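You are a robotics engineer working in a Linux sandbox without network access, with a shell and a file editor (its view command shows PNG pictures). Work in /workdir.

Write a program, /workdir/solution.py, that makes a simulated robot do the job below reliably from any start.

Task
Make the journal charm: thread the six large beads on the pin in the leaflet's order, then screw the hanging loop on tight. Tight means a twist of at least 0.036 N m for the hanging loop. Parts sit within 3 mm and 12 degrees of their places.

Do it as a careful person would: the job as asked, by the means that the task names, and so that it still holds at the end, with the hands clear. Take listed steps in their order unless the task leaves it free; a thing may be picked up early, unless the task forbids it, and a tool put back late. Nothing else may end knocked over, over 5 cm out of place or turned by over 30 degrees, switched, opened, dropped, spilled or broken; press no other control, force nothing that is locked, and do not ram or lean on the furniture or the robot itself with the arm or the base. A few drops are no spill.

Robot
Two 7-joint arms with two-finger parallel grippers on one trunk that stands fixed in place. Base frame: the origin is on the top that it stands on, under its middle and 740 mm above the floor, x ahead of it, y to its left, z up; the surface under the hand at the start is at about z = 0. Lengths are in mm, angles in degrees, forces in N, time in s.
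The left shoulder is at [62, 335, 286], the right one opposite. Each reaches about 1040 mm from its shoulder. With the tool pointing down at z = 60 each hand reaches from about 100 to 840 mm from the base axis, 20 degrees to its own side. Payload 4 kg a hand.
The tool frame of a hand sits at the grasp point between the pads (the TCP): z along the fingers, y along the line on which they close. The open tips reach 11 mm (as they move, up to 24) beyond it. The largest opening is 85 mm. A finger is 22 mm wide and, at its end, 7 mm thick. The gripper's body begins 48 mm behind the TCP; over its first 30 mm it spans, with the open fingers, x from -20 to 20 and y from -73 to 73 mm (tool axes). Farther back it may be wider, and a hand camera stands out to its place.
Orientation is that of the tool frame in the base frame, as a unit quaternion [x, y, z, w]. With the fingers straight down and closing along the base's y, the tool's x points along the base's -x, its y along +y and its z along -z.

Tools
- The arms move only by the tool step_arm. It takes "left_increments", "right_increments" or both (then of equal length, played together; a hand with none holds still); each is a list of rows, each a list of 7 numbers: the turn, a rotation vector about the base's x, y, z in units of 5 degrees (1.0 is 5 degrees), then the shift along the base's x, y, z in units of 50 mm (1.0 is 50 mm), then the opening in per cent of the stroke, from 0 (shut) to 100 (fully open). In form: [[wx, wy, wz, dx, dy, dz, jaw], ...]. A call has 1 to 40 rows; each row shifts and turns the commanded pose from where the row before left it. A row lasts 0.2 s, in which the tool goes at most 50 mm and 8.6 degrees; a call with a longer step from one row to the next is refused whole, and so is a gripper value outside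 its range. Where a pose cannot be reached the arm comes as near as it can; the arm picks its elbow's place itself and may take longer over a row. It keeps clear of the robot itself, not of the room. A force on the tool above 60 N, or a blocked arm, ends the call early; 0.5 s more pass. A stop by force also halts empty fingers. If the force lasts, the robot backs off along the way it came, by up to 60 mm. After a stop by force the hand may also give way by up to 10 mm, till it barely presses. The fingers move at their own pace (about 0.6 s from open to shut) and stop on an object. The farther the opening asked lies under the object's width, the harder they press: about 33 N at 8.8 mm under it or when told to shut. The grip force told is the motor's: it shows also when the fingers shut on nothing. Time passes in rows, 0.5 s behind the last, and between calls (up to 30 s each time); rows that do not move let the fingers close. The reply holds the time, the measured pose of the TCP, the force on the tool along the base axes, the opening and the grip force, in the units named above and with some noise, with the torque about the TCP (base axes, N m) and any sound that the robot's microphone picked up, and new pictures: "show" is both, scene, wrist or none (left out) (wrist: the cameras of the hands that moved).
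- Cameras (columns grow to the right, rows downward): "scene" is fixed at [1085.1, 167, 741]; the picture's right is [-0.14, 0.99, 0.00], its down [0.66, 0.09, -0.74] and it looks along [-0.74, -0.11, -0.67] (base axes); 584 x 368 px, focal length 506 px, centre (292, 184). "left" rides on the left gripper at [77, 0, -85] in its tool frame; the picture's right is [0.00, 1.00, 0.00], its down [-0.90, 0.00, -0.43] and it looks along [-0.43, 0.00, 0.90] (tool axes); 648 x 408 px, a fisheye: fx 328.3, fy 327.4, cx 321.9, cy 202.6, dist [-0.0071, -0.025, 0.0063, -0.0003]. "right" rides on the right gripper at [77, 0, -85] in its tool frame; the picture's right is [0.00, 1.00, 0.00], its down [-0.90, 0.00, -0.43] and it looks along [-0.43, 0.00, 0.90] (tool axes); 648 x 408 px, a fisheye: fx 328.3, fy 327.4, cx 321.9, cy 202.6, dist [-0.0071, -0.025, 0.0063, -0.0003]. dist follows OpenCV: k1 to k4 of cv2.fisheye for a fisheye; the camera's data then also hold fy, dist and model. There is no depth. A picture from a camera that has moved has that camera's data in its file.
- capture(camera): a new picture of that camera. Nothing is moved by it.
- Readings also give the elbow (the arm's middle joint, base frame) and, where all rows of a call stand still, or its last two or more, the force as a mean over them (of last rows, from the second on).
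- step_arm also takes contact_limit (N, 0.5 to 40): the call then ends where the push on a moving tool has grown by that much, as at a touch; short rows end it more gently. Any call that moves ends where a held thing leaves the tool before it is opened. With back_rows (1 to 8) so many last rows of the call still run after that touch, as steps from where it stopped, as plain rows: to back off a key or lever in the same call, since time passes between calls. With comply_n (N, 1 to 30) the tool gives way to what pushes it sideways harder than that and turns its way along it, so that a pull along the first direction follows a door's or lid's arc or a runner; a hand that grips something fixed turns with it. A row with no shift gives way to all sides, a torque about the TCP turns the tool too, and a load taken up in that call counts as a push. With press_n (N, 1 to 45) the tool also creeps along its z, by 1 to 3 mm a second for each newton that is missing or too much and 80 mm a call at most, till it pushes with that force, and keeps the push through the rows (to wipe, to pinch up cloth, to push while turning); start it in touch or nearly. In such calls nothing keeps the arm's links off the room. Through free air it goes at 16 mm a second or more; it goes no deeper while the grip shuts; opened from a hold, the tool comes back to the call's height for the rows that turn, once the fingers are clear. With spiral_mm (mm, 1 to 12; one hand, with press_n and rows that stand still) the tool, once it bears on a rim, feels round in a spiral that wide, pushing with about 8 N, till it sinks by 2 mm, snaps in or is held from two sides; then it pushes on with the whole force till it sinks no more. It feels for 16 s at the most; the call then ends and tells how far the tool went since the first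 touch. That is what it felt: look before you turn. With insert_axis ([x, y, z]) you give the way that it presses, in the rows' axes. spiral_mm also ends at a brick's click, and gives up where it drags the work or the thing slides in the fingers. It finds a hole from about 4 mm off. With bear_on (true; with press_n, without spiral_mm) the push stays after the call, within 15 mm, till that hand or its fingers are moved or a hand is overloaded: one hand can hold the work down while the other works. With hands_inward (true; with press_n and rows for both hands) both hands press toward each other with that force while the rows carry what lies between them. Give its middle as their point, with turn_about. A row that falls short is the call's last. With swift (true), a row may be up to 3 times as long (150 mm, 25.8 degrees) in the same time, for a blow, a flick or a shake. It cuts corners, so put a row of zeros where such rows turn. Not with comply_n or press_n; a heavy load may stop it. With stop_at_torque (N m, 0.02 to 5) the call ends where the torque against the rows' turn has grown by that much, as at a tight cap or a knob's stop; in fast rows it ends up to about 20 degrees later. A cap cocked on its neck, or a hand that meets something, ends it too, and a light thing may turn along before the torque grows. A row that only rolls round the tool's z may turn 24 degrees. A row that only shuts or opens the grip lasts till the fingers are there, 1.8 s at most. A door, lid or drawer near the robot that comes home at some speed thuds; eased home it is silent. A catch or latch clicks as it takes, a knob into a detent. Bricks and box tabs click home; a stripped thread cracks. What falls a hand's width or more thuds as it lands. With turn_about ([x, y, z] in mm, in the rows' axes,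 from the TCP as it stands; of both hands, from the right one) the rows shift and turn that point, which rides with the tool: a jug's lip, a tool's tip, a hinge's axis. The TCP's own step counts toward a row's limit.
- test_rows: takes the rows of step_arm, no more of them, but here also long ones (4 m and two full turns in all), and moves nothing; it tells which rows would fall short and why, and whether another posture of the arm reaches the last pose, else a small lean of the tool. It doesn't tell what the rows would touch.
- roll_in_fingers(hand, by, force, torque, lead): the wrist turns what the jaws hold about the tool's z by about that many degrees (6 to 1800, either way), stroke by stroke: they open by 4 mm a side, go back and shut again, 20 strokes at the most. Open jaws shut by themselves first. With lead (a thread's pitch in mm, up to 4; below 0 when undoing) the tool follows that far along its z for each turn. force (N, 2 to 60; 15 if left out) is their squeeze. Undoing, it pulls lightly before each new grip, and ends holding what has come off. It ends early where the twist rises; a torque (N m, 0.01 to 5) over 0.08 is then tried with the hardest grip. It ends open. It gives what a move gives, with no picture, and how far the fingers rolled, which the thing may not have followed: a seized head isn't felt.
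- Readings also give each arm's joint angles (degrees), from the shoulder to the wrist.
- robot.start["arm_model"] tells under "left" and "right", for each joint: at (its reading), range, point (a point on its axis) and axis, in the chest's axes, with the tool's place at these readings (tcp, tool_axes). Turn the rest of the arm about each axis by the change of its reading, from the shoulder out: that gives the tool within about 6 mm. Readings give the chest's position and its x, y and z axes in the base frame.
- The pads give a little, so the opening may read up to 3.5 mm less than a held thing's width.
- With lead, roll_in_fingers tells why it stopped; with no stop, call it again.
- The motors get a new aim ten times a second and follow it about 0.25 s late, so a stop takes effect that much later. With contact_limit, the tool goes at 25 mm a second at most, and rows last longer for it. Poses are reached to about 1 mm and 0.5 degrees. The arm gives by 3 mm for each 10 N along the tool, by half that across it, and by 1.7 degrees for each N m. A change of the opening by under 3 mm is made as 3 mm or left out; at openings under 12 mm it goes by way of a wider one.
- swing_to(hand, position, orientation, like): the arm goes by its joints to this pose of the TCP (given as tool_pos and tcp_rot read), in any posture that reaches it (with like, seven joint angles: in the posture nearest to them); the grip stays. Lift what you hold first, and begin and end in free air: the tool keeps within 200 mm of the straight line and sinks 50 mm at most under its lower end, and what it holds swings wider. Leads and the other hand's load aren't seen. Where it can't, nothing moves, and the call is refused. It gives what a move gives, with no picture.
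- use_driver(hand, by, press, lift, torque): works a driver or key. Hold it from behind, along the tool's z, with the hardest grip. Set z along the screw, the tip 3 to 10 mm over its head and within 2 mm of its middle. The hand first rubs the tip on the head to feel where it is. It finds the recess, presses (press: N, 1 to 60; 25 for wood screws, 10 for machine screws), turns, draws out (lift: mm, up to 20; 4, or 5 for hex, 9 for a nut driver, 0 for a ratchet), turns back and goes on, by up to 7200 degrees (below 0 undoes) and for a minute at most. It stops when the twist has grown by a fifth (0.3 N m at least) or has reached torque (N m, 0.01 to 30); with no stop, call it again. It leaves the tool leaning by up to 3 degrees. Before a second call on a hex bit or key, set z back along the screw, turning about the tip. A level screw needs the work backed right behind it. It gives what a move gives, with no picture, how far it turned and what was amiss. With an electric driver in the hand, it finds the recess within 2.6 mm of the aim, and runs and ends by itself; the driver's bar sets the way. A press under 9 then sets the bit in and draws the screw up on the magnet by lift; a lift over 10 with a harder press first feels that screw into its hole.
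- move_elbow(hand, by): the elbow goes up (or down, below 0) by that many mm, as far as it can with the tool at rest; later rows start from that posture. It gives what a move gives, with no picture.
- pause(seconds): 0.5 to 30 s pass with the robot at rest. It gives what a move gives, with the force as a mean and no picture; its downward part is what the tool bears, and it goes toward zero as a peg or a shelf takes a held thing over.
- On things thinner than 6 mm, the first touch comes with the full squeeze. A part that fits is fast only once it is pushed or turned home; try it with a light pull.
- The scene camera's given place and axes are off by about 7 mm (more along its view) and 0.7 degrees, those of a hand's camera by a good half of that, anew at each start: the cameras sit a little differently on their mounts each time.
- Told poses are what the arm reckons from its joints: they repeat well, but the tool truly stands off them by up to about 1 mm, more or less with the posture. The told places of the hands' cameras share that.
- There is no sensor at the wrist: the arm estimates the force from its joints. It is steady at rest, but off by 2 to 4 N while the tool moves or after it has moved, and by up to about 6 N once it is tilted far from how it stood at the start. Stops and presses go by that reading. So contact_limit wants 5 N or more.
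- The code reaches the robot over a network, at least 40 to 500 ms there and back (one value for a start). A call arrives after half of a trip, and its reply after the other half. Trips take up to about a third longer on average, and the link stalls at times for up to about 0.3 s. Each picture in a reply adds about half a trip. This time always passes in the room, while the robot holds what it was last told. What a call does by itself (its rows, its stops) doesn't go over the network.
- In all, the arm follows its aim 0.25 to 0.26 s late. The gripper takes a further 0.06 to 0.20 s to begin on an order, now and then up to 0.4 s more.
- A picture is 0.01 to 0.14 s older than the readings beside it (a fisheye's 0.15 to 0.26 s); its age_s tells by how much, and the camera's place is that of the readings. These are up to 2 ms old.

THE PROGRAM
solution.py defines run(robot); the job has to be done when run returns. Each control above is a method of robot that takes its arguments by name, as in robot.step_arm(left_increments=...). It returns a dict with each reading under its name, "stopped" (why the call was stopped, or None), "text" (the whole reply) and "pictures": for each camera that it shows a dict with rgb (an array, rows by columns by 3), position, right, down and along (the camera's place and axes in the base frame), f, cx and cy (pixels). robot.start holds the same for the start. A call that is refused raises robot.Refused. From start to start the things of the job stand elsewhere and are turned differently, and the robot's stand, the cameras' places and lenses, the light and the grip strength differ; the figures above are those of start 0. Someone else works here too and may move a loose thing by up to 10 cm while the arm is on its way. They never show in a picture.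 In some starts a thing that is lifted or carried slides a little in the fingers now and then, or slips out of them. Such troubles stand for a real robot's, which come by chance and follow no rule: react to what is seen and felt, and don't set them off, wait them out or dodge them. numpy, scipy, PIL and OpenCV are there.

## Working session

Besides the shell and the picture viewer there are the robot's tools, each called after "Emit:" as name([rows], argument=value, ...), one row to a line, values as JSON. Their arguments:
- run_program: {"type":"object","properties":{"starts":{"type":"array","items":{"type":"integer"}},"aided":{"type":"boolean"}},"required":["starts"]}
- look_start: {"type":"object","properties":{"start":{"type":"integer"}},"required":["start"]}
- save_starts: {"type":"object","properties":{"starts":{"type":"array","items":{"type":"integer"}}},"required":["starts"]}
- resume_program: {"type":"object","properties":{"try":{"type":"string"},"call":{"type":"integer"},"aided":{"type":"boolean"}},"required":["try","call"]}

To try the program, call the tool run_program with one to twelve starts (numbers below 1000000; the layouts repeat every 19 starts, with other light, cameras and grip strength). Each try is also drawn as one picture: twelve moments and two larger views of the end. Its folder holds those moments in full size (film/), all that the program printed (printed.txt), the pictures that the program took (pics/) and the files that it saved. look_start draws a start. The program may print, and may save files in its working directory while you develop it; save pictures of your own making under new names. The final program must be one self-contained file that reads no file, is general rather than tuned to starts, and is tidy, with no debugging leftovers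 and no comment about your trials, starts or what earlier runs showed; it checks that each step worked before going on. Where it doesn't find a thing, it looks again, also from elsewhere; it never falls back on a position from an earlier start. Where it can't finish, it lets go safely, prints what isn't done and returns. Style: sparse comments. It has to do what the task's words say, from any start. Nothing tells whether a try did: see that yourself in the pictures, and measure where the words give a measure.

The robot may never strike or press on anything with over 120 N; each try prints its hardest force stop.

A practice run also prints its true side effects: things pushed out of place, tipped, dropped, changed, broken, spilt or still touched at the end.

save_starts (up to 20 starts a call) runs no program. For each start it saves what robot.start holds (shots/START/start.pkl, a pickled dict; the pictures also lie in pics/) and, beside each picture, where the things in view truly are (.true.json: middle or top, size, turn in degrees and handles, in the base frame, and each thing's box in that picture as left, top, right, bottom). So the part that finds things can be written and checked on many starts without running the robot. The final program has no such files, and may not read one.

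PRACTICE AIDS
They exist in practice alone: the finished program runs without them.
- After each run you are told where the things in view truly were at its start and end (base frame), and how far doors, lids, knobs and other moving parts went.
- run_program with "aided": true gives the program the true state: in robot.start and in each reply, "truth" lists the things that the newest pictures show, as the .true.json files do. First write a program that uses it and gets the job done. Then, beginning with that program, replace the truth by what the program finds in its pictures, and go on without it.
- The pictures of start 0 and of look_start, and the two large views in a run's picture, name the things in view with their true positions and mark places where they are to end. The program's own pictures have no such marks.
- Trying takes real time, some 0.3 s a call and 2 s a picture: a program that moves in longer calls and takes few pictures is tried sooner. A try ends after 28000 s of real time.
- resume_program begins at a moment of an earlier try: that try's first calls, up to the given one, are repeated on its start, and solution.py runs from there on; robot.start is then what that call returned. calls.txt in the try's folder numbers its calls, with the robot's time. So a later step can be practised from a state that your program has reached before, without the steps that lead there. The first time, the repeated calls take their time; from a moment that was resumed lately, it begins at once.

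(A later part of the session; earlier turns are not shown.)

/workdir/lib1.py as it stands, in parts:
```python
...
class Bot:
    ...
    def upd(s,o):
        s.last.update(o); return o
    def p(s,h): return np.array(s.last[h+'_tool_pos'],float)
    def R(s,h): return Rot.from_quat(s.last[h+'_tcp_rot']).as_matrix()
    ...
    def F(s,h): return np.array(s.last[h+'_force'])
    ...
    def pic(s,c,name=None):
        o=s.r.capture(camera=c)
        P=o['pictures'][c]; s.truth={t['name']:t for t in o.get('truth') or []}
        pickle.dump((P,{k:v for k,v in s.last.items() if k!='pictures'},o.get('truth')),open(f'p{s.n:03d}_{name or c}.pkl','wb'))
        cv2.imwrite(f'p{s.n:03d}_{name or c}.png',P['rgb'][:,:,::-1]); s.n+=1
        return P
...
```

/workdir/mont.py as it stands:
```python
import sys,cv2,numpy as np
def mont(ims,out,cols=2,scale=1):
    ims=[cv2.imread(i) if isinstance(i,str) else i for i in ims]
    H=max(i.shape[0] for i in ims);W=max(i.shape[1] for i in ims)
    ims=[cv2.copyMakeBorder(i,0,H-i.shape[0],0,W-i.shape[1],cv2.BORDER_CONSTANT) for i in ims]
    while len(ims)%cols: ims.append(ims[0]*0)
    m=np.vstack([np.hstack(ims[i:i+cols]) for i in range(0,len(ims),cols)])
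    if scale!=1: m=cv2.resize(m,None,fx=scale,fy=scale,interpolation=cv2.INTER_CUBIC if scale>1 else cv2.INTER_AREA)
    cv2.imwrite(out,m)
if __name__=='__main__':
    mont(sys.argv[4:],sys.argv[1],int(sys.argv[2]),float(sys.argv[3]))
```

View /workdir/pics/a.png

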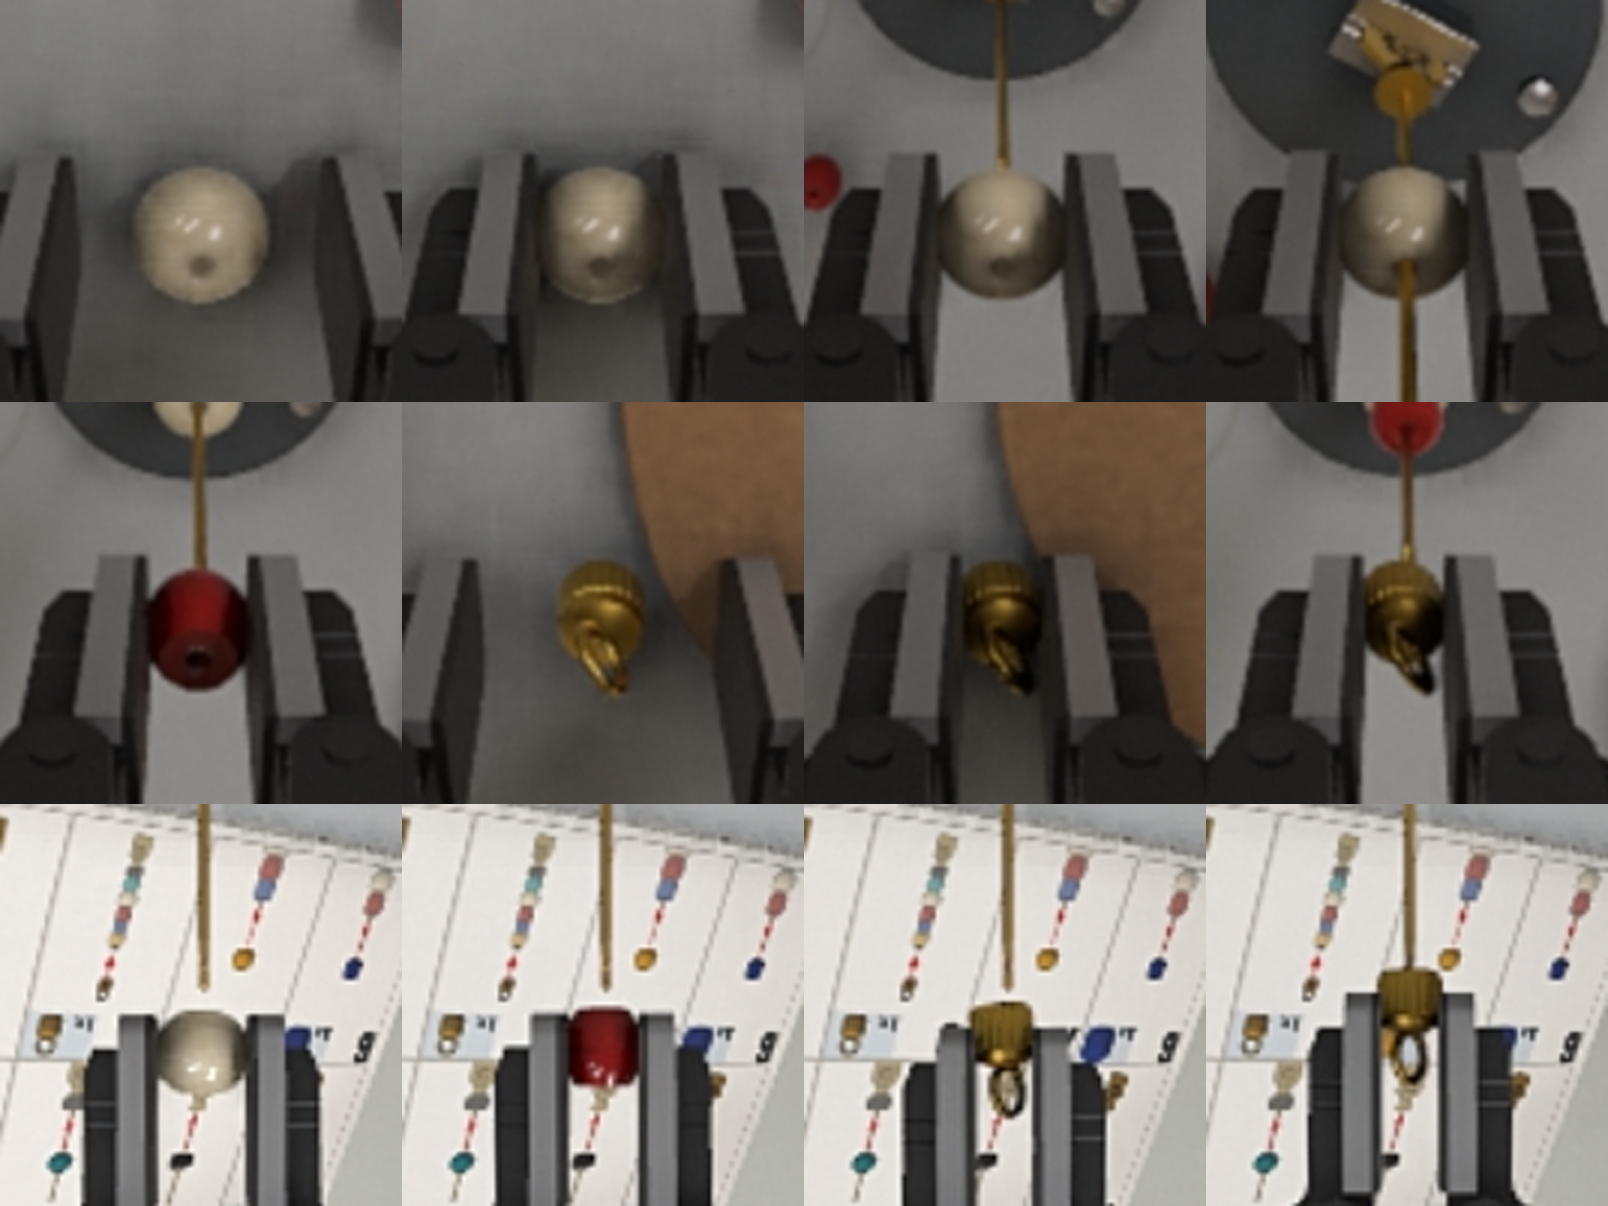

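Emit:
resume_program(try="005_start1", call=131, aided=true)

```text
start 1: the program ran to its end; ended at 364 s after 21 calls; force stops 0; side effects: none; picture: runs/006_start1/film.png
truly, at the start (base frame, mm): large black bead middle [724.0, 95.0, 11.0], turned -85.0 degrees; large teal bead middle [285.0, 125.0, 13.0], turned 97.0 degrees; large cream bead middle [483.0, -95.0, 8.0], turned -49.0 degrees; large red bead middle [492.0, -47.0, 8.0], turned 105.0 degrees; large blue bead middle [547.0, 177.0, 6.0], turned 148.0 degrees; large yellow bead middle [632.0, 10.0, 12.0], turned 70.0 degrees; hanging loop middle [639.0, -55.0, 11.0], turned 155.0 degrees; charm pin middle [500.0, 45.0, 67.0], turned 180.0 degrees; leaflet middle [609.0, -303.0, 133.0], turned 177.0 degrees; cork coaster middle [332.0, 108.0, 3.0], turned 164.0 degrees; small teal bead middle [359.0, 74.0, 11.0], turned 164.0 degrees; small red bead middle [654.0, 47.0, 11.0], turned -174.0 degrees; cork coaster middle [697.0, 21.0, 3.0], turned -174.0 degrees
truly, at the end (base frame, mm): large black bead middle [716.0, 96.0, 11.0], turned -82.0 degrees; large teal bead middle [285.0, 125.0, 13.0], turned 97.0 degrees; large cream bead middle [500.0, 45.0, 49.0], turned -48.0 degrees; large red bead middle [500.0, 45.0, 65.0], turned 108.0 degrees; large blue bead middle [547.0, 177.0, 6.0], turned 148.0 degrees; large yellow bead middle [624.0, 5.0, 12.0], turned 71.0 degrees; hanging loop middle [500.0, 45.0, 131.0], turned 160.0 degrees; charm pin middle [500.0, 45.0, 67.0], turned 180.0 degrees; small teal bead middle [359.0, 74.0, 11.0], turned 164.0 degrees; small red bead middle [645.0, 43.0, 11.0], turned -171.0 degrees; cork coaster middle [332.0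, 108.0, 3.0], turned 164.0 degrees; cork coaster middle [693.0, 23.0, 3.0], turned -171.0 degrees; leaflet middle [609.0, -303.0, 133.0], turned 177.0 degrees
oint angles: [56.4, 46.0, 32.0, 71.9, -24.5, 68.4, -143.3]', 'fingers rolled: 180.0', 'strokes: 2']
([500.0, 45.0, 132.0], 0, 154.0)
['time: 269.1', 'right_tool_pos: [499.7, 44.5, 149.0]', 'right_force: [-0.2, 0.5, -0.2]', 'right_mean force: [-0.23, 0.39, -0.04]', 'right_torque: [-0.15, -0.02, 0.06]', 'right_gripper_width: 18.8', 'right_grip_force: 0.0', 'right_joint angles: [56.0, 45.9, 31.4, 71.9, -24.0, 68.3, -144.0]', 'fingers rolled: 180.0', 'strokes: 2']
([500.0, 45.0, 132.0], 0, -26.0)
['time: 288.0', 'right_tool_pos: [500.1, 44.6, 148.9]', 'right_force: [-0.1, -0.4, -0.4]', 'right_mean force: [-0.11, -0.26, -0.34]', 'right_torque: [0.01, 0.0, 0.18]', 'right_gripper_width: 18.8', 'right_grip_force: 0.1', 'right_joint angles: [55.5, 46.0, 30.6, 71.5, -23.6, 68.6, -144.3]', 'fingers rolled: 180.0', 'strokes: 2']
([500.0, 45.0, 132.0], 0, 155.0)
['time: 306.9', 'right_tool_pos: [500.0, 45.1, 148.4]', 'right_force: [0.8, 0.9, -0.6]', 'right_mean force: [0.84, 0.72, -0.69]', 'right_torque: [-0.01, 0.0, 0.15]', 'right_gripper_width: 18.8', 'right_grip_force: 0.1', 'right_joint angles: [55.6, 45.8, 30.3, 71.8, -23.2, 68.1, -144.4]', 'fingers rolled: 180.0', 'strokes: 2']
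([500.0, 45.0, 132.0], 0, -24.0)
['time: 325.9', 'right_tool_pos: [499.9, 44.8, 147.8]', 'right_force: [0.8, 1.9, -1.9]', 'right_mean force: [1.09, 1.75, -1.73]', 'right_torque: [-0.41, 0.04, 0.11]', 'right_gripper_width: 18.8', 'right_grip_force: 0.1', 'right_joint angles: [55.3, 45.7, 29.9, 72.0, -23.2, 67.7, -144.5]', 'fingers rolled: 180.0', 'strokes: 2']
([500.0, 45.0, 132.0], 0, 157.0)
['time: 344.6', 'right_tool_pos: [499.4, 44.9, 147.7]', 'right_force: [-1.3, 0.9, 1.3]', 'right_mean force: [-1.3, 0.8, 1.33]', 'right_torque: [-0.17, -0.3, 0.18]', 'right_gripper_width: 18.8', 'right_grip_force: 0.1', 'right_joint angles: [55.8, 45.5, 30.1, 72.5, -22.7, 67.1, -145.0]', 'fingers rolled: 180.0', 'strokes: 2']
([500.0, 45.0, 131.0], 0, -21.0)
['time: 363.3', 'right_tool_pos: [499.8, 44.9, 147.7]', 'right_force: [0.1, 1.4, -0.6]', 'right_mean force: [0.2, 1.55, -0.69]', 'right_torque: [-0.19, -0.02, 0.17]', 'right_gripper_width: 18.8', 'right_grip_force: 0.1', 'right_joint angles: [55.6, 45.6, 29.8, 72.1, -22.5, 67.4, -144.9]', 'fingers rolled: 180.0', 'strokes: 2']
([500.0, 45.0, 131.0], 0, 160.0)
{'stopped': None, 'time': 363.3, 'chest position': [-0.1, 0.1, 285.8], 'chest axes': [[1.0, 0.0, 0.0], [0.0, 1.0, 0.0], [0.0, 0.0, 1.0]], 'fingers rolled': 180.0, 'strokes': 2, 'pictures': {}}
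```

```bash
cd /workdir; head -4 runs/006_start1/printed.txt | cut -c1-600; tail -3 runs/006_start1/calls.txt; cat > ex4.py <<'E'
def run(robot):
    b=Bot(robot); h='right'
    def tr(n='hanging loop'):
        t=b.truth.get(n); return (t['centre'],t['tilt'],t['yaw'],t['foot_top_z']) if t else None
    for i in range(5):
        o=b.upd(robot.roll_in_fingers(hand=h,by=360,force=15,torque=0.05,lead=0.4)); 
        print(b.p(h),b.F(h),o['right_torque'],{k:v for k,v in o.items() if not k.startswith(('left','right','text','truth','chest'))},o['text'].split('\n')[-1]); b.pic('left','roll'); print(tr())
E
cat lib1.py ex4.py > solution.py
```

```text
dict_keys(['stopped', 'text', 'time', 'left_tool_pos', 'left_tcp_rot', 'left_force', 'left_mean force', 'left_torque', 'left_gripper_width', 'left_grip_force', 'left_joint angles', 'left_elbow', 'right_tool_pos', 'right_tcp_rot', 'right_force', 'right_mean force', 'right_torque', 'right_gripper_width', 'right_grip_force', 'right_joint angles', 'right_elbow', 'chest position', 'chest axes', 'truth', 'pictures', 'arm_model'])
([500.0, 45.0, 133.0], 0, 154.0)
['time: 232.3', 'right_tool_pos: [499.0, 46.4, 149.5]', 'right_force: [0.3, 0.6, -0.4]', 'right_mean force: [0.44, 0.62, -0.3]', 'right_torque: [-0.07, 0.06, -0.04]', 'right_gripper_width: 18.8', 'right_grip_force: 0.0', 'right_joint angles: [49.9, 44.4, 18.6, 71.1, -14.2, 66.5, -90.8]', 'fingers rolled: 180.0', 'strokes: 2']
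([500.0, 45.0, 133.0], 0, -27.0)
150 345.2 s capture
151 363.3 s roll_in_fingers
152 363.8 s capture
```

Emit:
resume_program(try="006_start1", call=151, aided=true)

```text
start 1: the program ran to its end; ended at 472 s after 10 calls; force stops 0; side effects: none; picture: runs/007_start1/film.png
truly, at the start (base frame, mm): large black bead middle [724.0, 95.0, 11.0], turned -85.0 degrees; large teal bead middle [285.0, 125.0, 13.0], turned 97.0 degrees; large cream bead middle [483.0, -95.0, 8.0], turned -49.0 degrees; large red bead middle [492.0, -47.0, 8.0], turned 105.0 degrees; large blue bead middle [547.0, 177.0, 6.0], turned 148.0 degrees; large yellow bead middle [632.0, 10.0, 12.0], turned 70.0 degrees; hanging loop middle [639.0, -55.0, 11.0], turned 155.0 degrees; charm pin middle [500.0, 45.0, 67.0], turned 180.0 degrees; leaflet middle [609.0, -303.0, 133.0], turned 177.0 degrees; cork coaster middle [332.0, 108.0, 3.0], turned 164.0 degrees; small teal bead middle [359.0, 74.0, 11.0], turned 164.0 degrees; small red bead middle [654.0, 47.0, 11.0], turned -174.0 degrees; cork coaster middle [697.0, 21.0, 3.0], turned -174.0 degrees
truly, at the end (base frame, mm): large black bead middle [716.0, 96.0, 11.0], turned -82.0 degrees; large teal bead middle [285.0, 125.0, 13.0], turned 97.0 degrees; large cream bead middle [500.0, 45.0, 49.0], turned -48.0 degrees; large red bead middle [500.0, 45.0, 65.0], turned 108.0 degrees; large blue bead middle [547.0, 177.0, 6.0], turned 148.0 degrees; large yellow bead middle [624.0, 5.0, 12.0], turned 71.0 degrees; hanging loop middle [500.0, 45.0, 130.0], turned 156.0 degrees; charm pin middle [500.0, 45.0, 67.0], turned -180.0 degrees; small teal bead middle [359.0, 74.0, 11.0], turned 164.0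 degrees; small red bead middle [645.0, 43.0, 11.0], turned -171.0 degrees; cork coaster middle [332.0, 108.0, 3.0], turned 164.0 degrees; cork coaster middle [693.0, 23.0, 3.0], turned -171.0 degrees; leaflet middle [609.0, -303.0, 133.0], turned 177.0 degrees
[499.7  45.2 147.4] [-0.1  2.2  0.4] [-0.35, 0.02, 0.08] {'stopped': None, 'time': 394.3, 'fingers rolled': 360.0, 'strokes': 3, 'pictures': {}} strokes: 3
([500.0, 45.0, 131.0], 0, 160.0, [119.0, 142.0])
[499.2  44.8 147.3] [-1.2  0.9  0.4] [-0.15, -0.22, 0.21] {'stopped': None, 'time': 425.9, 'fingers rolled': 360.0, 'strokes': 3, 'pictures': {}} strokes: 3
([500.0, 45.0, 130.0], 0, 164.0, [119.0, 142.0])
[499.   44.2 147.8] [-0.6  1.2  0.3] [-0.1, -0.15, 0.21] {'stopped': 'the twist at the wrist rose to the torque asked for', 'time': 447.0, 'fingers rolled': 2.0, 'strokes': 2, 'pictures': {}} stopped: the twist at the wrist rose to the torque asked for
([500.0, 45.0, 130.0], 0, 157.0, [119.0, 142.0])
[499.   44.1 147.7] [-0.3  0.1 -1.2] [0.12, -0.03, 0.08] {'stopped': 'the twist at the wrist rose to the torque asked for', 'time': 459.2, 'fingers rolled': 2.0, 'strokes': 2, 'pictures': {}} stopped: the twist at the wrist rose to the torque asked for
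([500.0, 45.0, 130.0], 0, 155.0, [119.0, 142.0])
[498.7  44.3 147.6] [ 0.1  0.6 -0.4] [-0.13, -0.09, -0.02] {'stopped': 'the twist at the wrist rose to the torque asked for', 'time': 471.3, 'fingers rolled': 2.0, 'strokes': 2, 'pictures': {}} stopped: the twist at the wrist rose to the torque asked for
([500.0, 45.0, 130.0], 0, 156.0, [119.0, 142.0])
```

```bash
cd /workdir; ls; tail -11 runs/007_start1/calls.txt; cat > ex4.py <<'E'
def run(robot):
    b=Bot(robot); h='right'
    def tr(n='hanging loop'):
        t=b.truth.get(n); return (t['centre'],t['tilt'],t['yaw'],t['foot_top_z']) if t else None
    def roll(by,tq,force=15):
        o=b.upd(robot.roll_in_fingers(hand=h,by=by,force=force,torque=tq,lead=0.45*np.sign(by))); 
        b.pic('left','roll'); print(by,tq,force,b.p(h),{k:v for k,v in o.items() if not k.startswith(('left','right','text','truth','chest','pict'))},tr())
    roll(30,.02); roll(30,.036)
    roll(-30,.036); roll(90,.02); roll(90,.036); roll(90,.05)
    for tq in (.06,.07,.08,.1,.12,.15,.2,.3): roll(60,tq)
E
cat lib1.py ex4.py > solution.py
```

```text
ex1.py
ex2.py
ex3.py
ex4.py
kin0.py
lib0.py
lib1.py
mont.py
pics
runs
shots
solution.py
start0
truth.py
151 363.3 s roll_in_fingers
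152 394.3 s roll_in_fingers
153 394.7 s capture
154 425.9 s roll_in_fingers
155 426.4 s capture
156 447.0 s roll_in_fingers
157 447.4 s capture
158 459.2 s roll_in_fingers
159 459.6 s capture
160 471.3 s roll_in_fingers
161 471.7 s capture
```

Emit:
resume_program(try="007_start1", call=157, aided=true)

```text
start 1: the program ran to its end; ended at 615 s after 28 calls; force stops 0; side effects: none; picture: runs/008_start1/film.png
truly, at the start (base frame, mm): large black bead middle [724.0, 95.0, 11.0], turned -85.0 degrees; large teal bead middle [285.0, 125.0, 13.0], turned 97.0 degrees; large cream bead middle [483.0, -95.0, 8.0], turned -49.0 degrees; large red bead middle [492.0, -47.0, 8.0], turned 105.0 degrees; large blue bead middle [547.0, 177.0, 6.0], turned 148.0 degrees; large yellow bead middle [632.0, 10.0, 12.0], turned 70.0 degrees; hanging loop middle [639.0, -55.0, 11.0], turned 155.0 degrees; charm pin middle [500.0, 45.0, 67.0], turned 180.0 degrees; leaflet middle [609.0, -303.0, 133.0], turned 177.0 degrees; cork coaster middle [332.0, 108.0, 3.0], turned 164.0 degrees; small teal bead middle [359.0, 74.0, 11.0], turned 164.0 degrees; small red bead middle [654.0, 47.0, 11.0], turned -174.0 degrees; cork coaster middle [697.0, 21.0, 3.0], turned -174.0 degrees
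truly, at the end (base frame, mm): large black bead middle [716.0, 96.0, 11.0], turned -82.0 degrees; large teal bead middle [285.0, 125.0, 13.0], turned 97.0 degrees; large cream bead middle [500.0, 45.0, 49.0], turned -48.0 degrees; large red bead middle [500.0, 45.0, 65.0], turned 108.0 degrees; large blue bead middle [547.0, 177.0, 6.0], turned 148.0 degrees; large yellow bead middle [624.0, 5.0, 12.0], turned 71.0 degrees; hanging loop middle [500.0, 45.0, 130.0], turned 154.0 degrees; charm pin middle [500.0, 45.0, 67.0], turned 180.0 degrees; small teal bead middle [359.0, 74.0, 11.0], turned 164.0 degrees; small red bead middle [645.0, 43.0, 11.0], turned -171.0 degrees; cork coaster middle [332.0, 108.0, 3.0], turned 164.0 degrees; cork coaster middle [693.0, 23.0, 3.0], turned -171.0 degrees; leaflet middle [609.0, -303.0, 133.0], turned 177.0 degrees
 2} ([500.0, 45.0, 130.0], 0, 157.0, [119.0, 142.0])
30 0.036 15 [498.9  44.2 147.7] {'stopped': 'the twist at the wrist rose to the torque asked for', 'time': 470.7, 'fingers rolled': 2.0, 'strokes': 2} ([500.0, 45.0, 130.0], 0, 156.0, [119.0, 142.0])
-30 0.036 15 [498.9  44.2 147.5] {'stopped': None, 'time': 485.3, 'fingers rolled': -30.0, 'strokes': 2} ([500.0, 45.0, 130.0], 0, -174.0, [119.0, 142.0])
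90 0.02 15 [499.   44.  147.3] {'stopped': 'the twist at the wrist rose to the torque asked for', 'time': 497.2, 'fingers rolled': 12.0, 'strokes': 2} ([500.0, 45.0, 130.0], 0, 175.0, [119.0, 142.0])
90 0.036 15 [499.   44.  147.3] {'stopped': 'the twist at the wrist rose to the torque asked for', 'time': 509.6, 'fingers rolled': 2.0, 'strokes': 2} ([500.0, 45.0, 130.0], 0, 163.0, [119.0, 142.0])
90 0.05 15 [499.   43.8 147. ] {'stopped': 'the twist at the wrist rose to the torque asked for', 'time': 521.8, 'fingers rolled': 2.0, 'strokes': 2} ([500.0, 45.0, 130.0], 0, 156.0, [119.0, 142.0])
60 0.06 15 [498.8  44.1 146.9] {'stopped': 'the twist at the wrist rose to the torque asked for', 'time': 534.4, 'fingers rolled': 3.0, 'strokes': 2} ([500.0, 45.0, 130.0], 0, 155.0, [119.0, 142.0])
60 0.07 15 [498.7  44.3 146.8] {'stopped': 'the twist at the wrist rose to the torque asked for', 'time': 546.8, 'fingers rolled': 2.0, 'strokes': 2} ([500.0, 45.0, 130.0], 0, 155.0, [119.0, 142.0])
60 0.08 15 [498.9  44.5 146.5] {'stopped': 'the twist at the wrist rose to the torque asked for', 'time': 559.2, 'fingers rolled': 2.0, 'strokes': 2} ([500.0, 45.0, 130.0], 0, 156.0, [119.0, 142.0])
60 0.1 15 [498.9  44.6 146.3] {'stopped': 'the twist at the wrist rose to the torque asked for', 'time': 571.8, 'fingers rolled': 3.0, 'strokes': 2} ([500.0, 45.0, 130.0], 0, 155.0, [119.0, 142.0])
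60 0.12 15 [499.1  44.7 146.2] {'stopped': 'the twist at the wrist rose to the torque asked for', 'time': 584.2, 'fingers rolled': 2.0, 'strokes': 2} ([500.0, 45.0, 130.0], 0, 158.0, [119.0, 142.0])
60 0.15 15 [500.1  44.7 145.9] {'stopped': 'the twist at the wrist rose to the torque asked for', 'time': 596.8, 'fingers rolled': 8.0, 'strokes': 2} ([500.0, 45.0, 130.0], 0, 157.0, [119.0, 142.0])
60 0.2 15 [500.1  44.7 145.9] {'stopped': None, 'time': 606.2, 'fingers rolled': 60.0, 'strokes': 1} ([500.0, 45.0, 130.0], 0, 154.0, [119.0, 142.0])
60 0.3 15 [500.   44.9 145.8] {'stopped': None, 'time': 614.5, 'fingers rolled': 60.0, 'strokes': 1} ([500.0, 45.0, 130.0], 0, 154.0, [119.0, 142.0])
```

```bash
cd /workdir; grep -il "sound\|crack" runs/008_start1/printed.txt; cat > cam0.py <<'E'
import numpy as np, cv2, pickle
from scipy.spatial.transform import Rotation as Rot
np.set_printoptions(precision=2,suppress=True,linewidth=170)
class Cam:
    def __init__(s,P):
        s.rgb=P['rgb']; s.pos=np.array(P['position'],float)
        s.R=Rot.from_matrix(np.column_stack([P['right'],P['down'],P['along']])).as_matrix()
        s.f=np.array([P['f'],P.get('fy',P['f'])]); s.c=np.array([P['cx'],P['cy']]); s.k=P.get('dist') if P.get('model')=='fisheye' else None
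    def proj(s,X):
        v=(np.asarray(X,float)-s.pos)@s.R
        if s.k is None: return v[...,:2]/v[...,2:]*s.f+s.c
        r=np.hypot(v[...,0],v[...,1])+1e-9; t=np.arctan2(r,v[...,2]); t2=t*t; k=s.k
        d=t*(1+t2*(k[0]+t2*(k[1]+t2*(k[2]+t2*k[3]))))
        return v[...,:2]*(d/r)[...,None]*s.f+s.c
    def ray(s,u):
        m=(np.asarray(u,float)-s.c)/s.f
        if s.k is None: v=np.concatenate([m,np.ones_like(m[...,:1])],-1)
        else:
            d=np.hypot(m[...,0],m[...,1])+1e-9; t=d.copy(); k=s.k
            for _ in range(10): t2=t*t; t=d/(1+t2*(k[0]+t2*(k[1]+t2*(k[2]+t2*k[3]))))
            v=np.concatenate([m*(np.sin(t)/d)[...,None],np.cos(t)[...,None]],-1)
        v=v@s.R.T; return v/np.linalg.norm(v,axis=-1,keepdims=True)
    def hit(s,u,z):
        r=s.ray(u); return s.pos+r*((z-s.pos[2])/r[...,2:])
def tri(cams,us):
    A=np.zeros((3,3));b=np.zeros(3)
    for c,u in zip(cams,us):
        r=c.ray(u); M=np.eye(3)-np.outer(r,r); A+=M; b+=M@c.pos
    return np.linalg.solve(A,b)
E
python3 - <<'E'
from cam0 import *
from mont import mont
for s in range(0,19,2):
    d=pickle.load(open(f'shots/{s}/start.pkl','rb'))
    for h in('left','right'):
        c=Cam(d['pictures'][h]); R=Rot.from_quat(d[h+'_tcp_rot']).as_matrix()
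        print(s,h,R.T@(c.pos-d[h+'_tool_pos']),R.T@c.R[:,2],R.T@c.R[:,0],c.f,c.c,c.k,c.rgb.shape)
ims=[]
for f in ['p004_jaw100','p008_jaw25']:
    P,l,t=pickle.load(open(f'runs/004_start1/{f}.pkl','rb')); im=P['rgb'][:,:,::-1]
    x=150 if '100' in f else 250
    ims.append(cv2.resize(im[225:365,x:x+110],None,fx=6,fy=6,interpolation=cv2.INTER_CUBIC))
ims=[(255*(i/255.)**.6).astype(np.uint8) for i in ims]
mont(ims,'pics/a.png',2)
E
```

```text
0 left [ 76.9    0.49 -84.3 ] [-0.43 -0.    0.9 ] [-0.  1.  0.] [328.3 327.4] [321.9 202.6] [-0.01 -0.03  0.01 -0.  ] (408, 648, 3)
0 right [ 76.33   0.31 -84.95] [-0.43 -0.    0.9 ] [-0.  1.  0.] [328.3 327.4] [321.9 202.6] [-0.01 -0.03  0.01 -0.  ] (408, 648, 3)
2 left [ 76.4  -0.1 -84.4] [-0.43 -0.    0.9 ] [-0.  1.  0.] [328.3 327.4] [321.9 202.6] [-0.01 -0.03  0.01 -0.  ] (408, 648, 3)
2 right [ 77.   -0.7 -85.1] [-0.43 -0.    0.9 ] [-0.  1. -0.] [328.3 327.4] [321.9 202.6] [-0.01 -0.03  0.01 -0.  ] (408, 648, 3)
4 left [ 76.2  -0.1 -84.6] [-0.43 -0.    0.9 ] [-0.  1.  0.] [328.3 327.4] [321.9 202.6] [-0.01 -0.03  0.01 -0.  ] (408, 648, 3)
4 right [ 77.    -0.38 -85.  ] [-0.43 -0.    0.9 ] [-0.  1.  0.] [328.3 327.4] [321.9 202.6] [-0.01 -0.03  0.01 -0.  ] (408, 648, 3)
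6 left [ 77.1    0.03 -84.4 ] [-0.43  0.    0.9 ] [ 0.  1. -0.] [328.3 327.4] [321.9 202.6] [-0.01 -0.03  0.01 -0.  ] (408, 648, 3)
6 right [ 76.8   0.6 -85.1] [-0.43 -0.    0.9 ] [0. 1. 0.] [328.3 327.4] [321.9 202.6] [-0.01 -0.03  0.01 -0.  ] (408, 648, 3)
8 left [ 76.47   0.   -84.75] [-0.43 -0.    0.9 ] [-0.  1.  0.] [328.3 327.4] [321.9 202.6] [-0.01 -0.03  0.01 -0.  ] (408, 648, 3)
8 right [ 76.83  -0.51 -84.95] [-0.43  0.    0.9 ] [0. 1. 0.] [328.3 327.4] [321.9 202.6] [-0.01 -0.03  0.01 -0.  ] (408, 648, 3)
10 left [ 76.5    0.29 -84.4 ] [-0.43 -0.    0.9 ] [-0.  1.  0.] [328.3 327.4] [321.9 202.6] [-0.01 -0.03  0.01 -0.  ] (408, 648, 3)
10 right [ 76.6   -0.38 -85.  ] [-0.43 -0.    0.9 ] [-0.  1.  0.] [328.3 327.4] [321.9 202.6] [-0.01 -0.03  0.01 -0.  ] (408, 648, 3)
12 left [ 77.3   -0.45 -84.6 ] [-0.43 -0.    0.9 ] [-0.  1. -0.] [328.3 327.4] [321.9 202.6] [-0.01 -0.03  0.01 -0.  ] (408, 648, 3)
12 right [ 77.1   0.6 -85.3] [-0.43  0.    0.9 ] [-0.  1. -0.] [328.3 327.4] [321.9 202.6] [-0.01 -0.03  0.01 -0.  ] (408, 648, 3)
14 left [ 77.4    0.15 -84.2 ] [-0.43 -0.    0.9 ] [0. 1. 0.] [328.3 327.4] [321.9 202.6] [-0.01 -0.03  0.01 -0.  ] (408, 648, 3)
14 right [ 76.6   0.5 -85. ] [-0.43  0.    0.9 ] [0. 1. 0.] [328.3 327.4] [321.9 202.6] [-0.01 -0.03  0.01 -0.  ] (408, 648, 3)
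16 left [ 76.7  -0.1 -84.5] [-0.43  0.    0.9 ] [ 0.  1. -0.] [328.3 327.4] [321.9 202.6] [-0.01 -0.03  0.01 -0.  ] (408, 648, 3)
16 right [ 76.93  -0.3  -85.15] [-0.43  0.    0.9 ] [ 0.  1. -0.] [328.3 327.4] [321.9 202.6] [-0.01 -0.03  0.01 -0.  ] (408, 648, 3)
18 left [ 76.93   0.45 -84.35] [-0.43 -0.    0.9 ] [-0.  1.  0.] [328.3 327.4] [321.9 202.6] [-0.01 -0.03  0.01 -0.  ] (408, 648, 3)
18 right [ 76.1    0.15 -85.1 ] [-0.43 -0.    0.9 ] [0. 1. 0.] [328.3 327.4] [321.9 202.6] [-0.01 -0.03  0.01 -0.  ] (408, 648, 3)
```

View /workdir/pics/a.png

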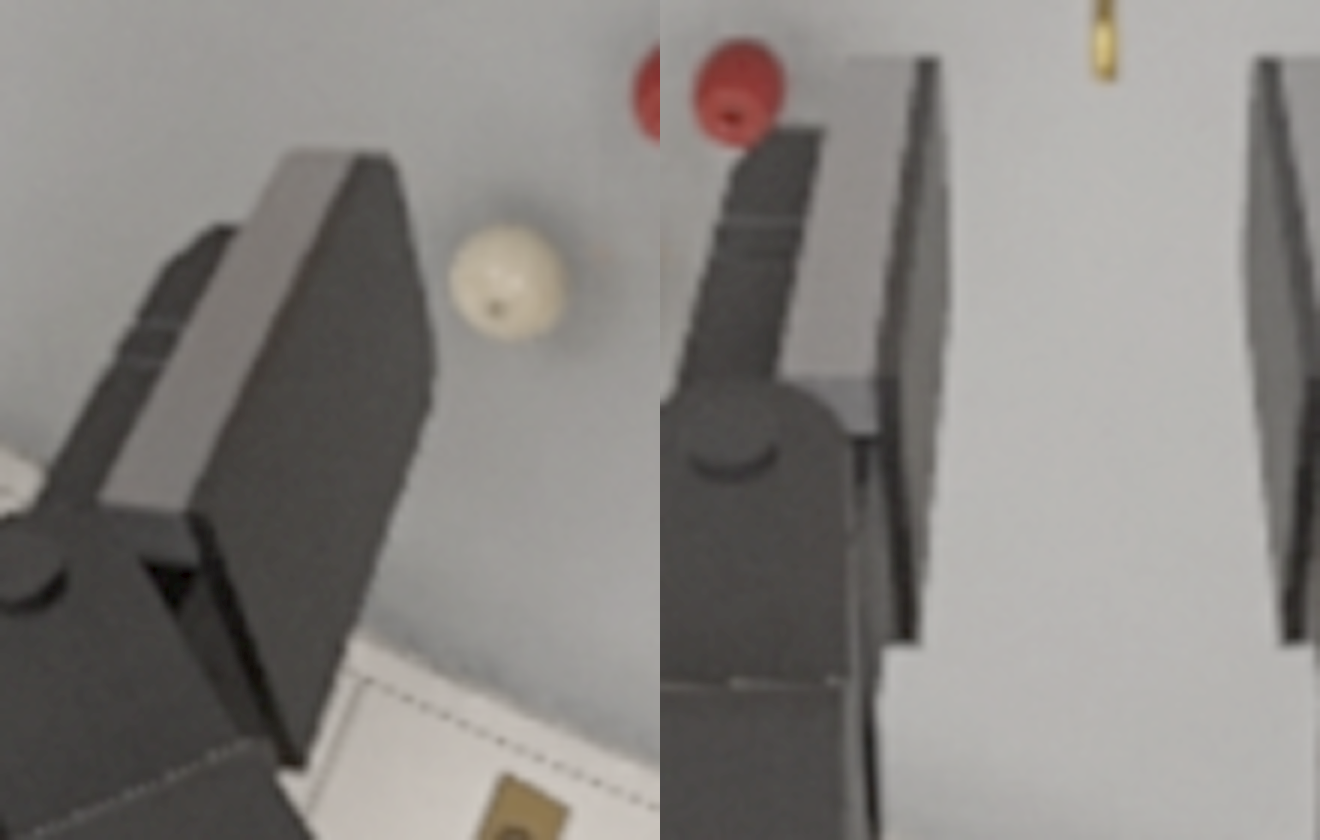

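```bash
cd /workdir; python3 - <<'E'
from cam0 import *
import glob
for s in range(1,19,2):
    d=pickle.load(open(f'shots/{s}/start.pkl','rb'))
    for h in('right',):
        c=Cam(d['pictures'][h]); R=Rot.from_quat(d[h+'_tcp_rot']).as_matrix()
        print(s,h,R.T@(c.pos-d[h+'_tool_pos']),R.T@c.R[:,2],c.f,c.c,c.rgb.shape)
np.set_printoptions(precision=3)
for f in sorted(glob.glob('runs/002_start0/p*.pkl'))[::2]+sorted(glob.glob('runs/005_start1/p*[ep][.]pkl')):
    P,l,t=pickle.load(open(f,'rb')); c=Cam(P); h='right'; R=Rot.from_quat(l[h+'_tcp_rot']).as_matrix()
    print(f[-16:],R.T@(c.pos-l[h+'_tool_pos']),R.T@c.R[:,2],R.T@c.R[:,0],P['age_s'])
E
python3 - <<'E'
import cv2,sys
sys.path.insert(0,'/workdir')
from mont import mont
mont([f'/workdir/shots/{s}/pics/000_{h}.png' for s in (1,3,5,6,8,12) for h in ('left','right')],'/workdir/pics/a.png',3,.85)
E
```

```text
1 right [ 75.9    0.32 -84.6 ] [-0.43 -0.    0.9 ] [328.3 327.4] [321.9 202.6] (408, 648, 3)
3 right [ 77.43  -0.5  -85.16] [-0.43 -0.    0.9 ] [328.3 327.4] [321.9 202.6] (408, 648, 3)
5 right [ 77.03  -0.8  -85.05] [-0.43 -0.    0.9 ] [328.3 327.4] [321.9 202.6] (408, 648, 3)
7 right [ 76.8    0.77 -84.8 ] [-0.43  0.    0.9 ] [328.3 327.4] [321.9 202.6] (408, 648, 3)
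9 right [ 76.13   0.02 -85.15] [-0.43  0.    0.9 ] [328.3 327.4] [321.9 202.6] (408, 648, 3)
11 right [ 77.   -0.5 -84.7] [-0.43  0.    0.9 ] [328.3 327.4] [321.9 202.6] (408, 648, 3)
13 right [ 76.6  -0.5 -84.8] [-0.43  0.    0.9 ] [328.3 327.4] [321.9 202.6] (408, 648, 3)
15 right [ 77.23   0.56 -85.25] [-0.43 -0.    0.9 ] [328.3 327.4] [321.9 202.6] (408, 648, 3)
17 right [ 77.43  -0.2  -85.06] [-0.43  0.    0.9 ] [328.3 327.4] [321.9 202.6] (408, 648, 3)
p000_leaflet.pkl [ 76.546   0.067 -84.761] [-0.431  0.     0.902] [-0.001  1.    -0.001] 0.189
/p002_loop53.pkl [ 76.898   0.291 -84.357] [-0.431 -0.001  0.902] [-0.002  1.     0.001] 0.185
p004_loop-37.pkl [ 77.104  -0.127 -84.89 ] [-0.432  0.001  0.902] [-0.001  1.    -0.002] 0.183
t0/p006_teal.pkl [ 76.392   0.254 -84.859] [-0.431 -0.001  0.902] [-0.002  1.     0.   ] 0.194
rt0/p008_red.pkl [ 76.592  -0.323 -84.861] [-0.433  0.     0.902] [-0.002  1.    -0.001] 0.174
/p010_yellow.pkl [ 76.492  -0.131 -84.961] [-0.43   0.     0.903] [-0.     1.    -0.001] 0.177
rt0/p012_pin.pkl [ 76.494  -0.813 -85.441] [-0.43   0.002  0.903] [-0.001  1.    -0.002] 0.19
rt1/p000_pre.pkl [ 76.222   0.41  -84.332] [-0.431 -0.001  0.902] [-0.001  1.     0.001] 0.247
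t1/p001_grip.pkl [ 76.135   0.36  -84.232] [-0.431 -0.001  0.902] [-0.001  1.     0.   ] 0.247
rt1/p020_pre.pkl [ 76.135   0.36  -84.432] [-0.431 -0.001  0.902] [-0.001  1.     0.   ] 0.224
t1/p021_grip.pkl [ 76.315   0.508 -84.223] [-0.434 -0.001  0.901] [-0.001  1.     0.001] 0.233
rt1/p033_pre.pkl [ 76.177   0.509 -84.246] [-0.432 -0.002  0.902] [-0.001  1.     0.001] 0.252
t1/p034_grip.pkl [ 76.324   0.425 -84.415] [-0.433 -0.001  0.902] [-0.001  1.     0.   ] 0.233
```

View /workdir/pics/a.png

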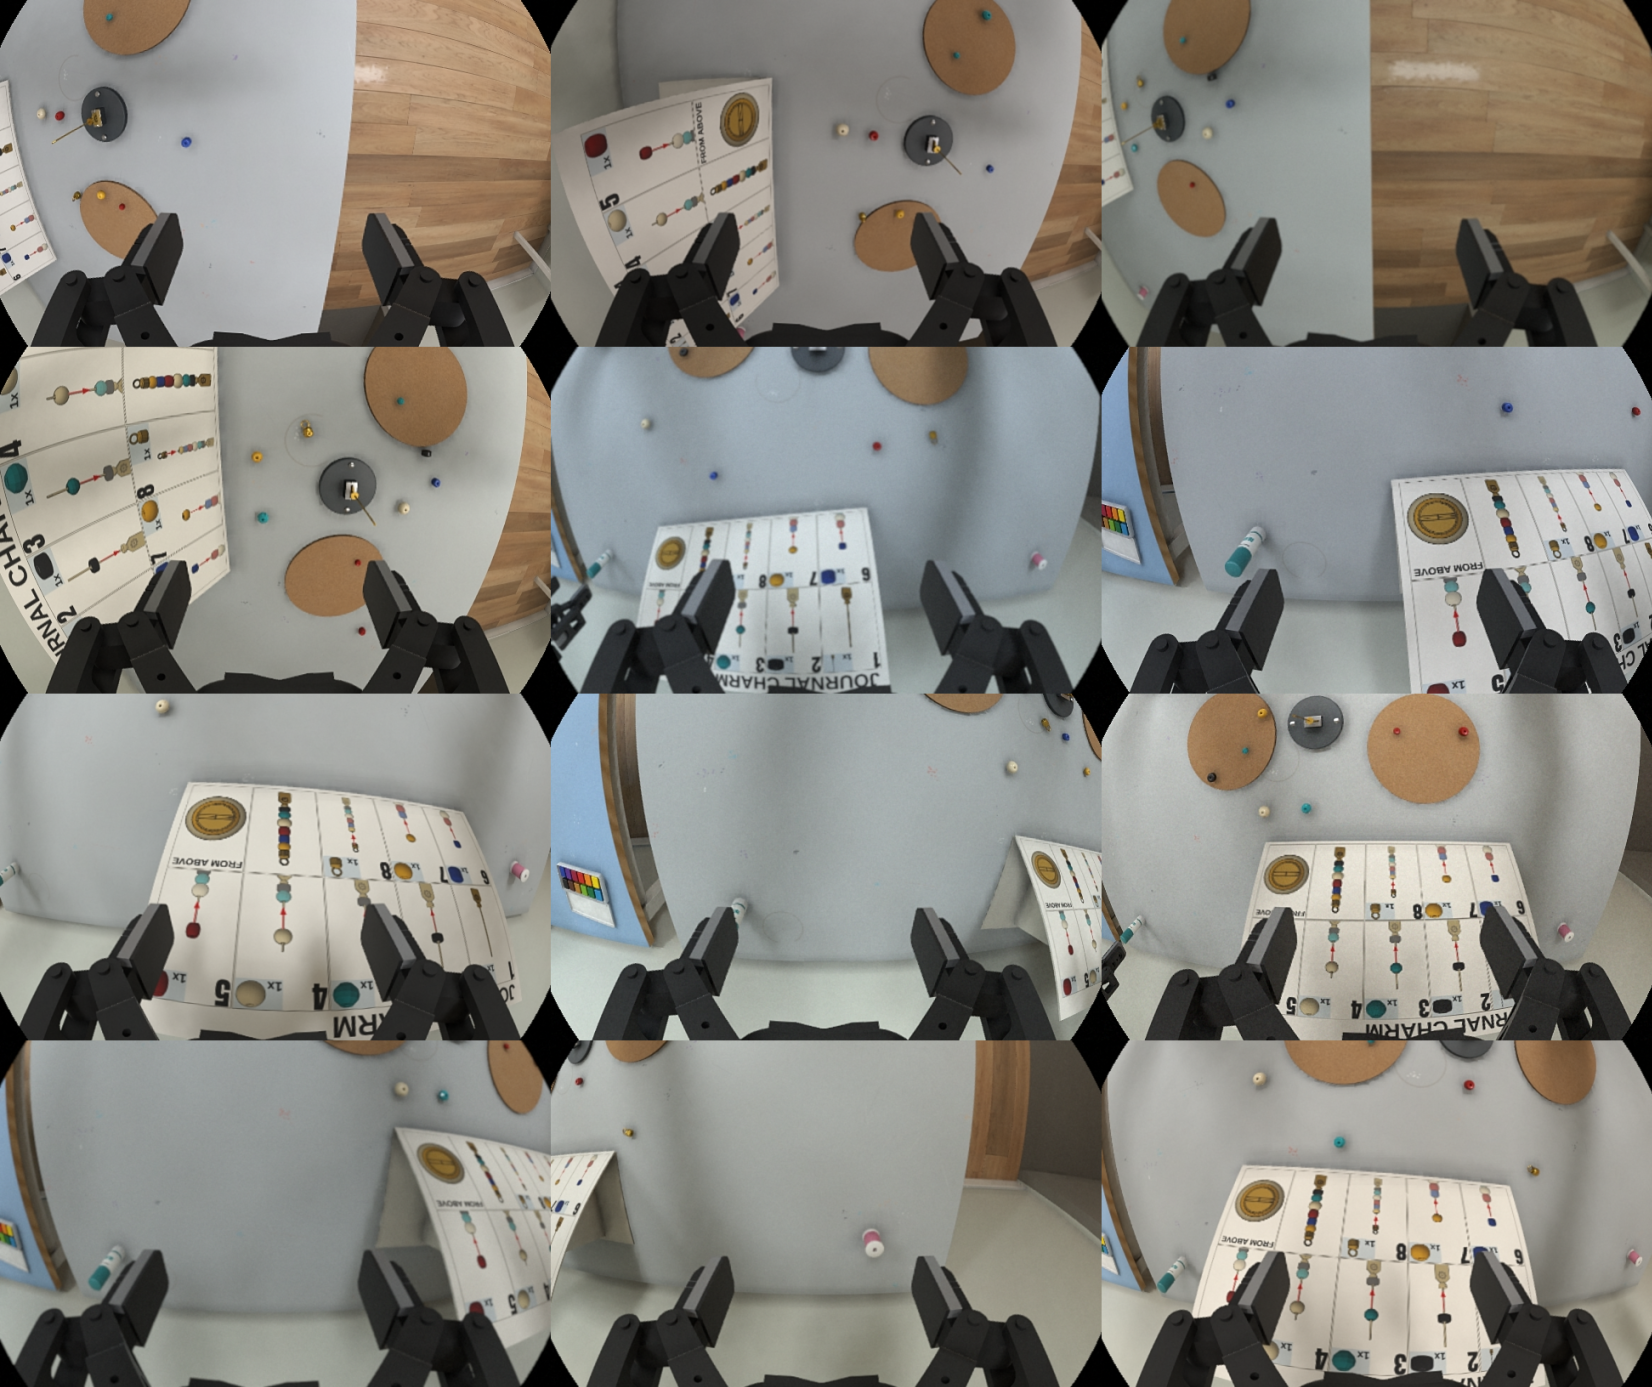

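```bash
cd /workdir; cat > fing.py <<'E'
from cam0 import *
from scipy.optimize import least_squares
import glob,copy
C0=np.column_stack([[0,1,0],[-.9025,0,-.4307],[-.4307,0,.9025]]); C0=Rot.from_matrix(C0).as_matrix(); P0=np.array([77,0,-85.])
def samp(im,u):
    u=np.asarray(u,np.float32); sh=u.shape[:-1]; u=u.reshape(-1,2); n=len(u); m=-n%256
    u=np.vstack([u,np.zeros((m,2),np.float32)]).reshape(-1,256,2)
    o=cv2.remap(im,u[...,0],u[...,1],cv2.INTER_LINEAR,borderMode=cv2.BORDER_REPLICATE)
    return o.reshape((-1,)+im.shape[2:])[:n].reshape(sh+im.shape[2:])
def tipz(w): return np.interp(w,[0,13,21,34,85.2],[24.3,24.2,24,23.2,11])
def outline(w,g):
    tip=tipz(w)+g[0]; X=[];N=[];K=[]
    for s in(-1,1):
        y=s*(w/2+g[1])
        for x in np.linspace(-6,6,7): X.append([x,y,tip]);N.append([0,0,1]);K.append(0)
        for z in np.linspace(-32,-6,10): X.append([-11+g[2],y,tip+z]);N.append([-1,0,0]);K.append(1)
        for d in(1,2,3,4,5): X.append([11+g[3],y+s*d,tip-2]);N.append([0,0,1]);K.append(2)
        for d in(.8,1.4): X.append([-11+g[2],y+s*d,tip-37.5+g[4]]);N.append([0,0,-1]);K.append(3)
    X=np.array(X);K=np.array(K)
    T=np.array([[1,0,0],[0,0,1],[0,1,0],[0,1,0]])[K]
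    return X,np.array(N,float),T,K
def tcam(c,v):
    t=copy.copy(c); t.pos=P0+v[:3]; t.R=Rot.from_rotvec(v[3:],degrees=True).as_matrix()@C0; return t
def normals(t,X,N,T):
    u=t.proj(X); d=t.proj(X+T*.1)-u; n=np.stack([d[:,1],-d[:,0]],1); n/=np.linalg.norm(n,axis=1,keepdims=True)
    n*=np.sign(((t.proj(X+N*.1)-u)*n).sum(1))[:,None]; return u,n
def fit(c,w,g=np.zeros(5),v=None):
    G=cv2.GaussianBlur(c.rgb.astype(np.float32).mean(2),(0,0),.7); L=np.log(cv2.GaussianBlur(G,(0,0),1.2)+10)
    X,N,T,K=outline(w,g)
    if v is None:
        t=tcam(c,np.zeros(6)); u,n=normals(t,X,N,T)
        D=np.stack(np.meshgrid(*[np.arange(-9,9.1,.75)]*3),-1).reshape(-1,3)
        U=t.proj(X[None]-D[:,None]); sc=np.clip(samp(L,U+2*n)-samp(L,U-2*n),-.5,.5).mean(1)
        v=np.r_[D[sc.argmax()],0,0,0]
    for rng in(3,2,2):
        u,n=normals(tcam(c,v),X,N,T); s=np.arange(-rng,rng+.01,.1)
        U=u[:,None]+s[:,None]*n[:,None]; d=samp(G,U+.7*n[:,None])-samp(G,U-.7*n[:,None])
        wt=np.maximum(d-.6*d.max(1,keepdims=True),0)+1e-9; e=(wt*s).sum(1)/wt.sum(1); ok=(d.max(1)>5)&(abs(e)<rng-.5)
        E=u+e[:,None]*n
        f=lambda v:np.r_[(((tcam(c,v).proj(X)-E)*n).sum(1)*ok)/.25,v[:3]/3,v[3:]/.1]
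        v=least_squares(f,v,loss='soft_l1').x
    return v,f(v)[:len(X)]*.25,ok,K,E,n
if __name__=='__main__':
    for f in sorted(glob.glob('runs/004_start1/p*jaw*.pkl'))[1::2]:
        P,l,t=pickle.load(open(f,'rb')); w=l['right_gripper_width']
        v,r,ok,K,E,n=fit(Cam(P),w); print(w,v,[np.round(np.median(r[ok&(K==k)]),2) for k in range(4)],r[ok].std().round(2),ok.mean().round(2))
    V=[]
    for s in range(19):
        d=pickle.load(open(f'shots/{s}/start.pkl','rb'))
        for h in('left','right'):
            v,r,ok,K,E,n=fit(Cam(d['pictures'][h]),d[h+'_gripper_width']); V.append(np.r_[v,[np.median(r[ok&(K==k)]) for k in range(4)],r[ok].std(),ok.mean()])
    V=np.array(V); print(V[:12]); print(np.nanmean(V,0)); print(np.nanstd(V,0))
E
python3 fing.py 2>&1 | grep -v Warn
```

```text
  return _methods._mean(a, axis=axis, dtype=dtype,
  ret = ret.dtype.type(ret / rcount)
85.2 [ 2.42  0.27 -9.13  0.    0.15  0.3 ] [np.float64(-0.01), np.float64(0.06), np.float64(1.36), np.float64(0.56)] 0.47 0.9
34.4 [ -3.82  -0.46 -13.44  -0.09   3.67  -0.03] [np.float64(0.09), np.float64(0.22), np.float64(0.32), np.float64(0.61)] 0.24 0.94
21.6 [ -1.17  -0.38 -12.92  -0.08   2.55   0.01] [np.float64(0.07), np.float64(0.29), np.float64(0.17), np.float64(0.36)] 0.21 1.0
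12.4 [ -5.21  -0.3  -14.48  -0.03   4.38  -0.01] [np.float64(0.39), np.float64(0.41), np.float64(0.11), np.float64(0.32)] 0.21 1.0
0.0 [  4.97   0.48 -10.88   0.03   0.     0.06] [np.float64(-0.06), np.float64(0.12), np.float64(0.01), np.float64(0.09)] 0.17 0.77
[[ -1.82   1.63   4.99  -0.19   0.91   0.24  -0.51   0.46   0.65    nan   0.51   0.92]
 [ -5.84   1.     3.27  -0.07   1.36  -0.    -0.12   0.43   0.81   1.25   0.52   1.  ]
 [ -3.75   0.68  -5.8    0.     2.19  -0.02  -0.13   0.41   0.71   1.16   0.45   1.  ]
 [ -0.28  -0.41 -11.62  -0.13   2.09   0.04  -0.13   0.41   0.89   1.15   0.51   1.  ]
 [ -0.84   1.44   0.68   0.15   0.01  -0.05   0.1   -0.03   1.76   0.23   0.3    0.81]
 [ -2.27  -3.74   7.39   0.32   0.87  -0.04  -0.15   0.33   1.22   1.06   0.53   1.  ]
 [  1.7    3.67  -5.3    0.1    0.99  -0.09  -0.7    0.45   0.39    nan   0.55   0.92]
 [  0.26  -1.6   -9.81   0.03   1.7   -0.02  -0.19   0.4    0.53   1.     0.44   0.98]
 [  1.07   0.27  -3.27   0.14   0.85  -0.17  -0.58   0.56   0.56    nan   0.53   0.92]
 [ -2.47   0.35  -4.17   0.17   2.66  -0.05  -0.08   0.46   0.4    0.97   0.47   1.  ]
 [ -3.48  -0.87   0.51   0.2    0.08   0.07  -0.08   0.1    1.36   0.85   0.51   0.85]
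 [ -4.66  -1.95   6.41   0.15   1.07  -0.02  -0.11   0.39   1.18   1.25   0.54   1.  ]]
[-2.53  0.12 -0.95  0.01  1.11  0.05 -0.12  0.28  0.8   0.87  0.45  0.92]
[3.07 2.21 4.71 0.18 0.94 0.19 0.2  0.22 0.47 0.45 0.14 0.08]
```

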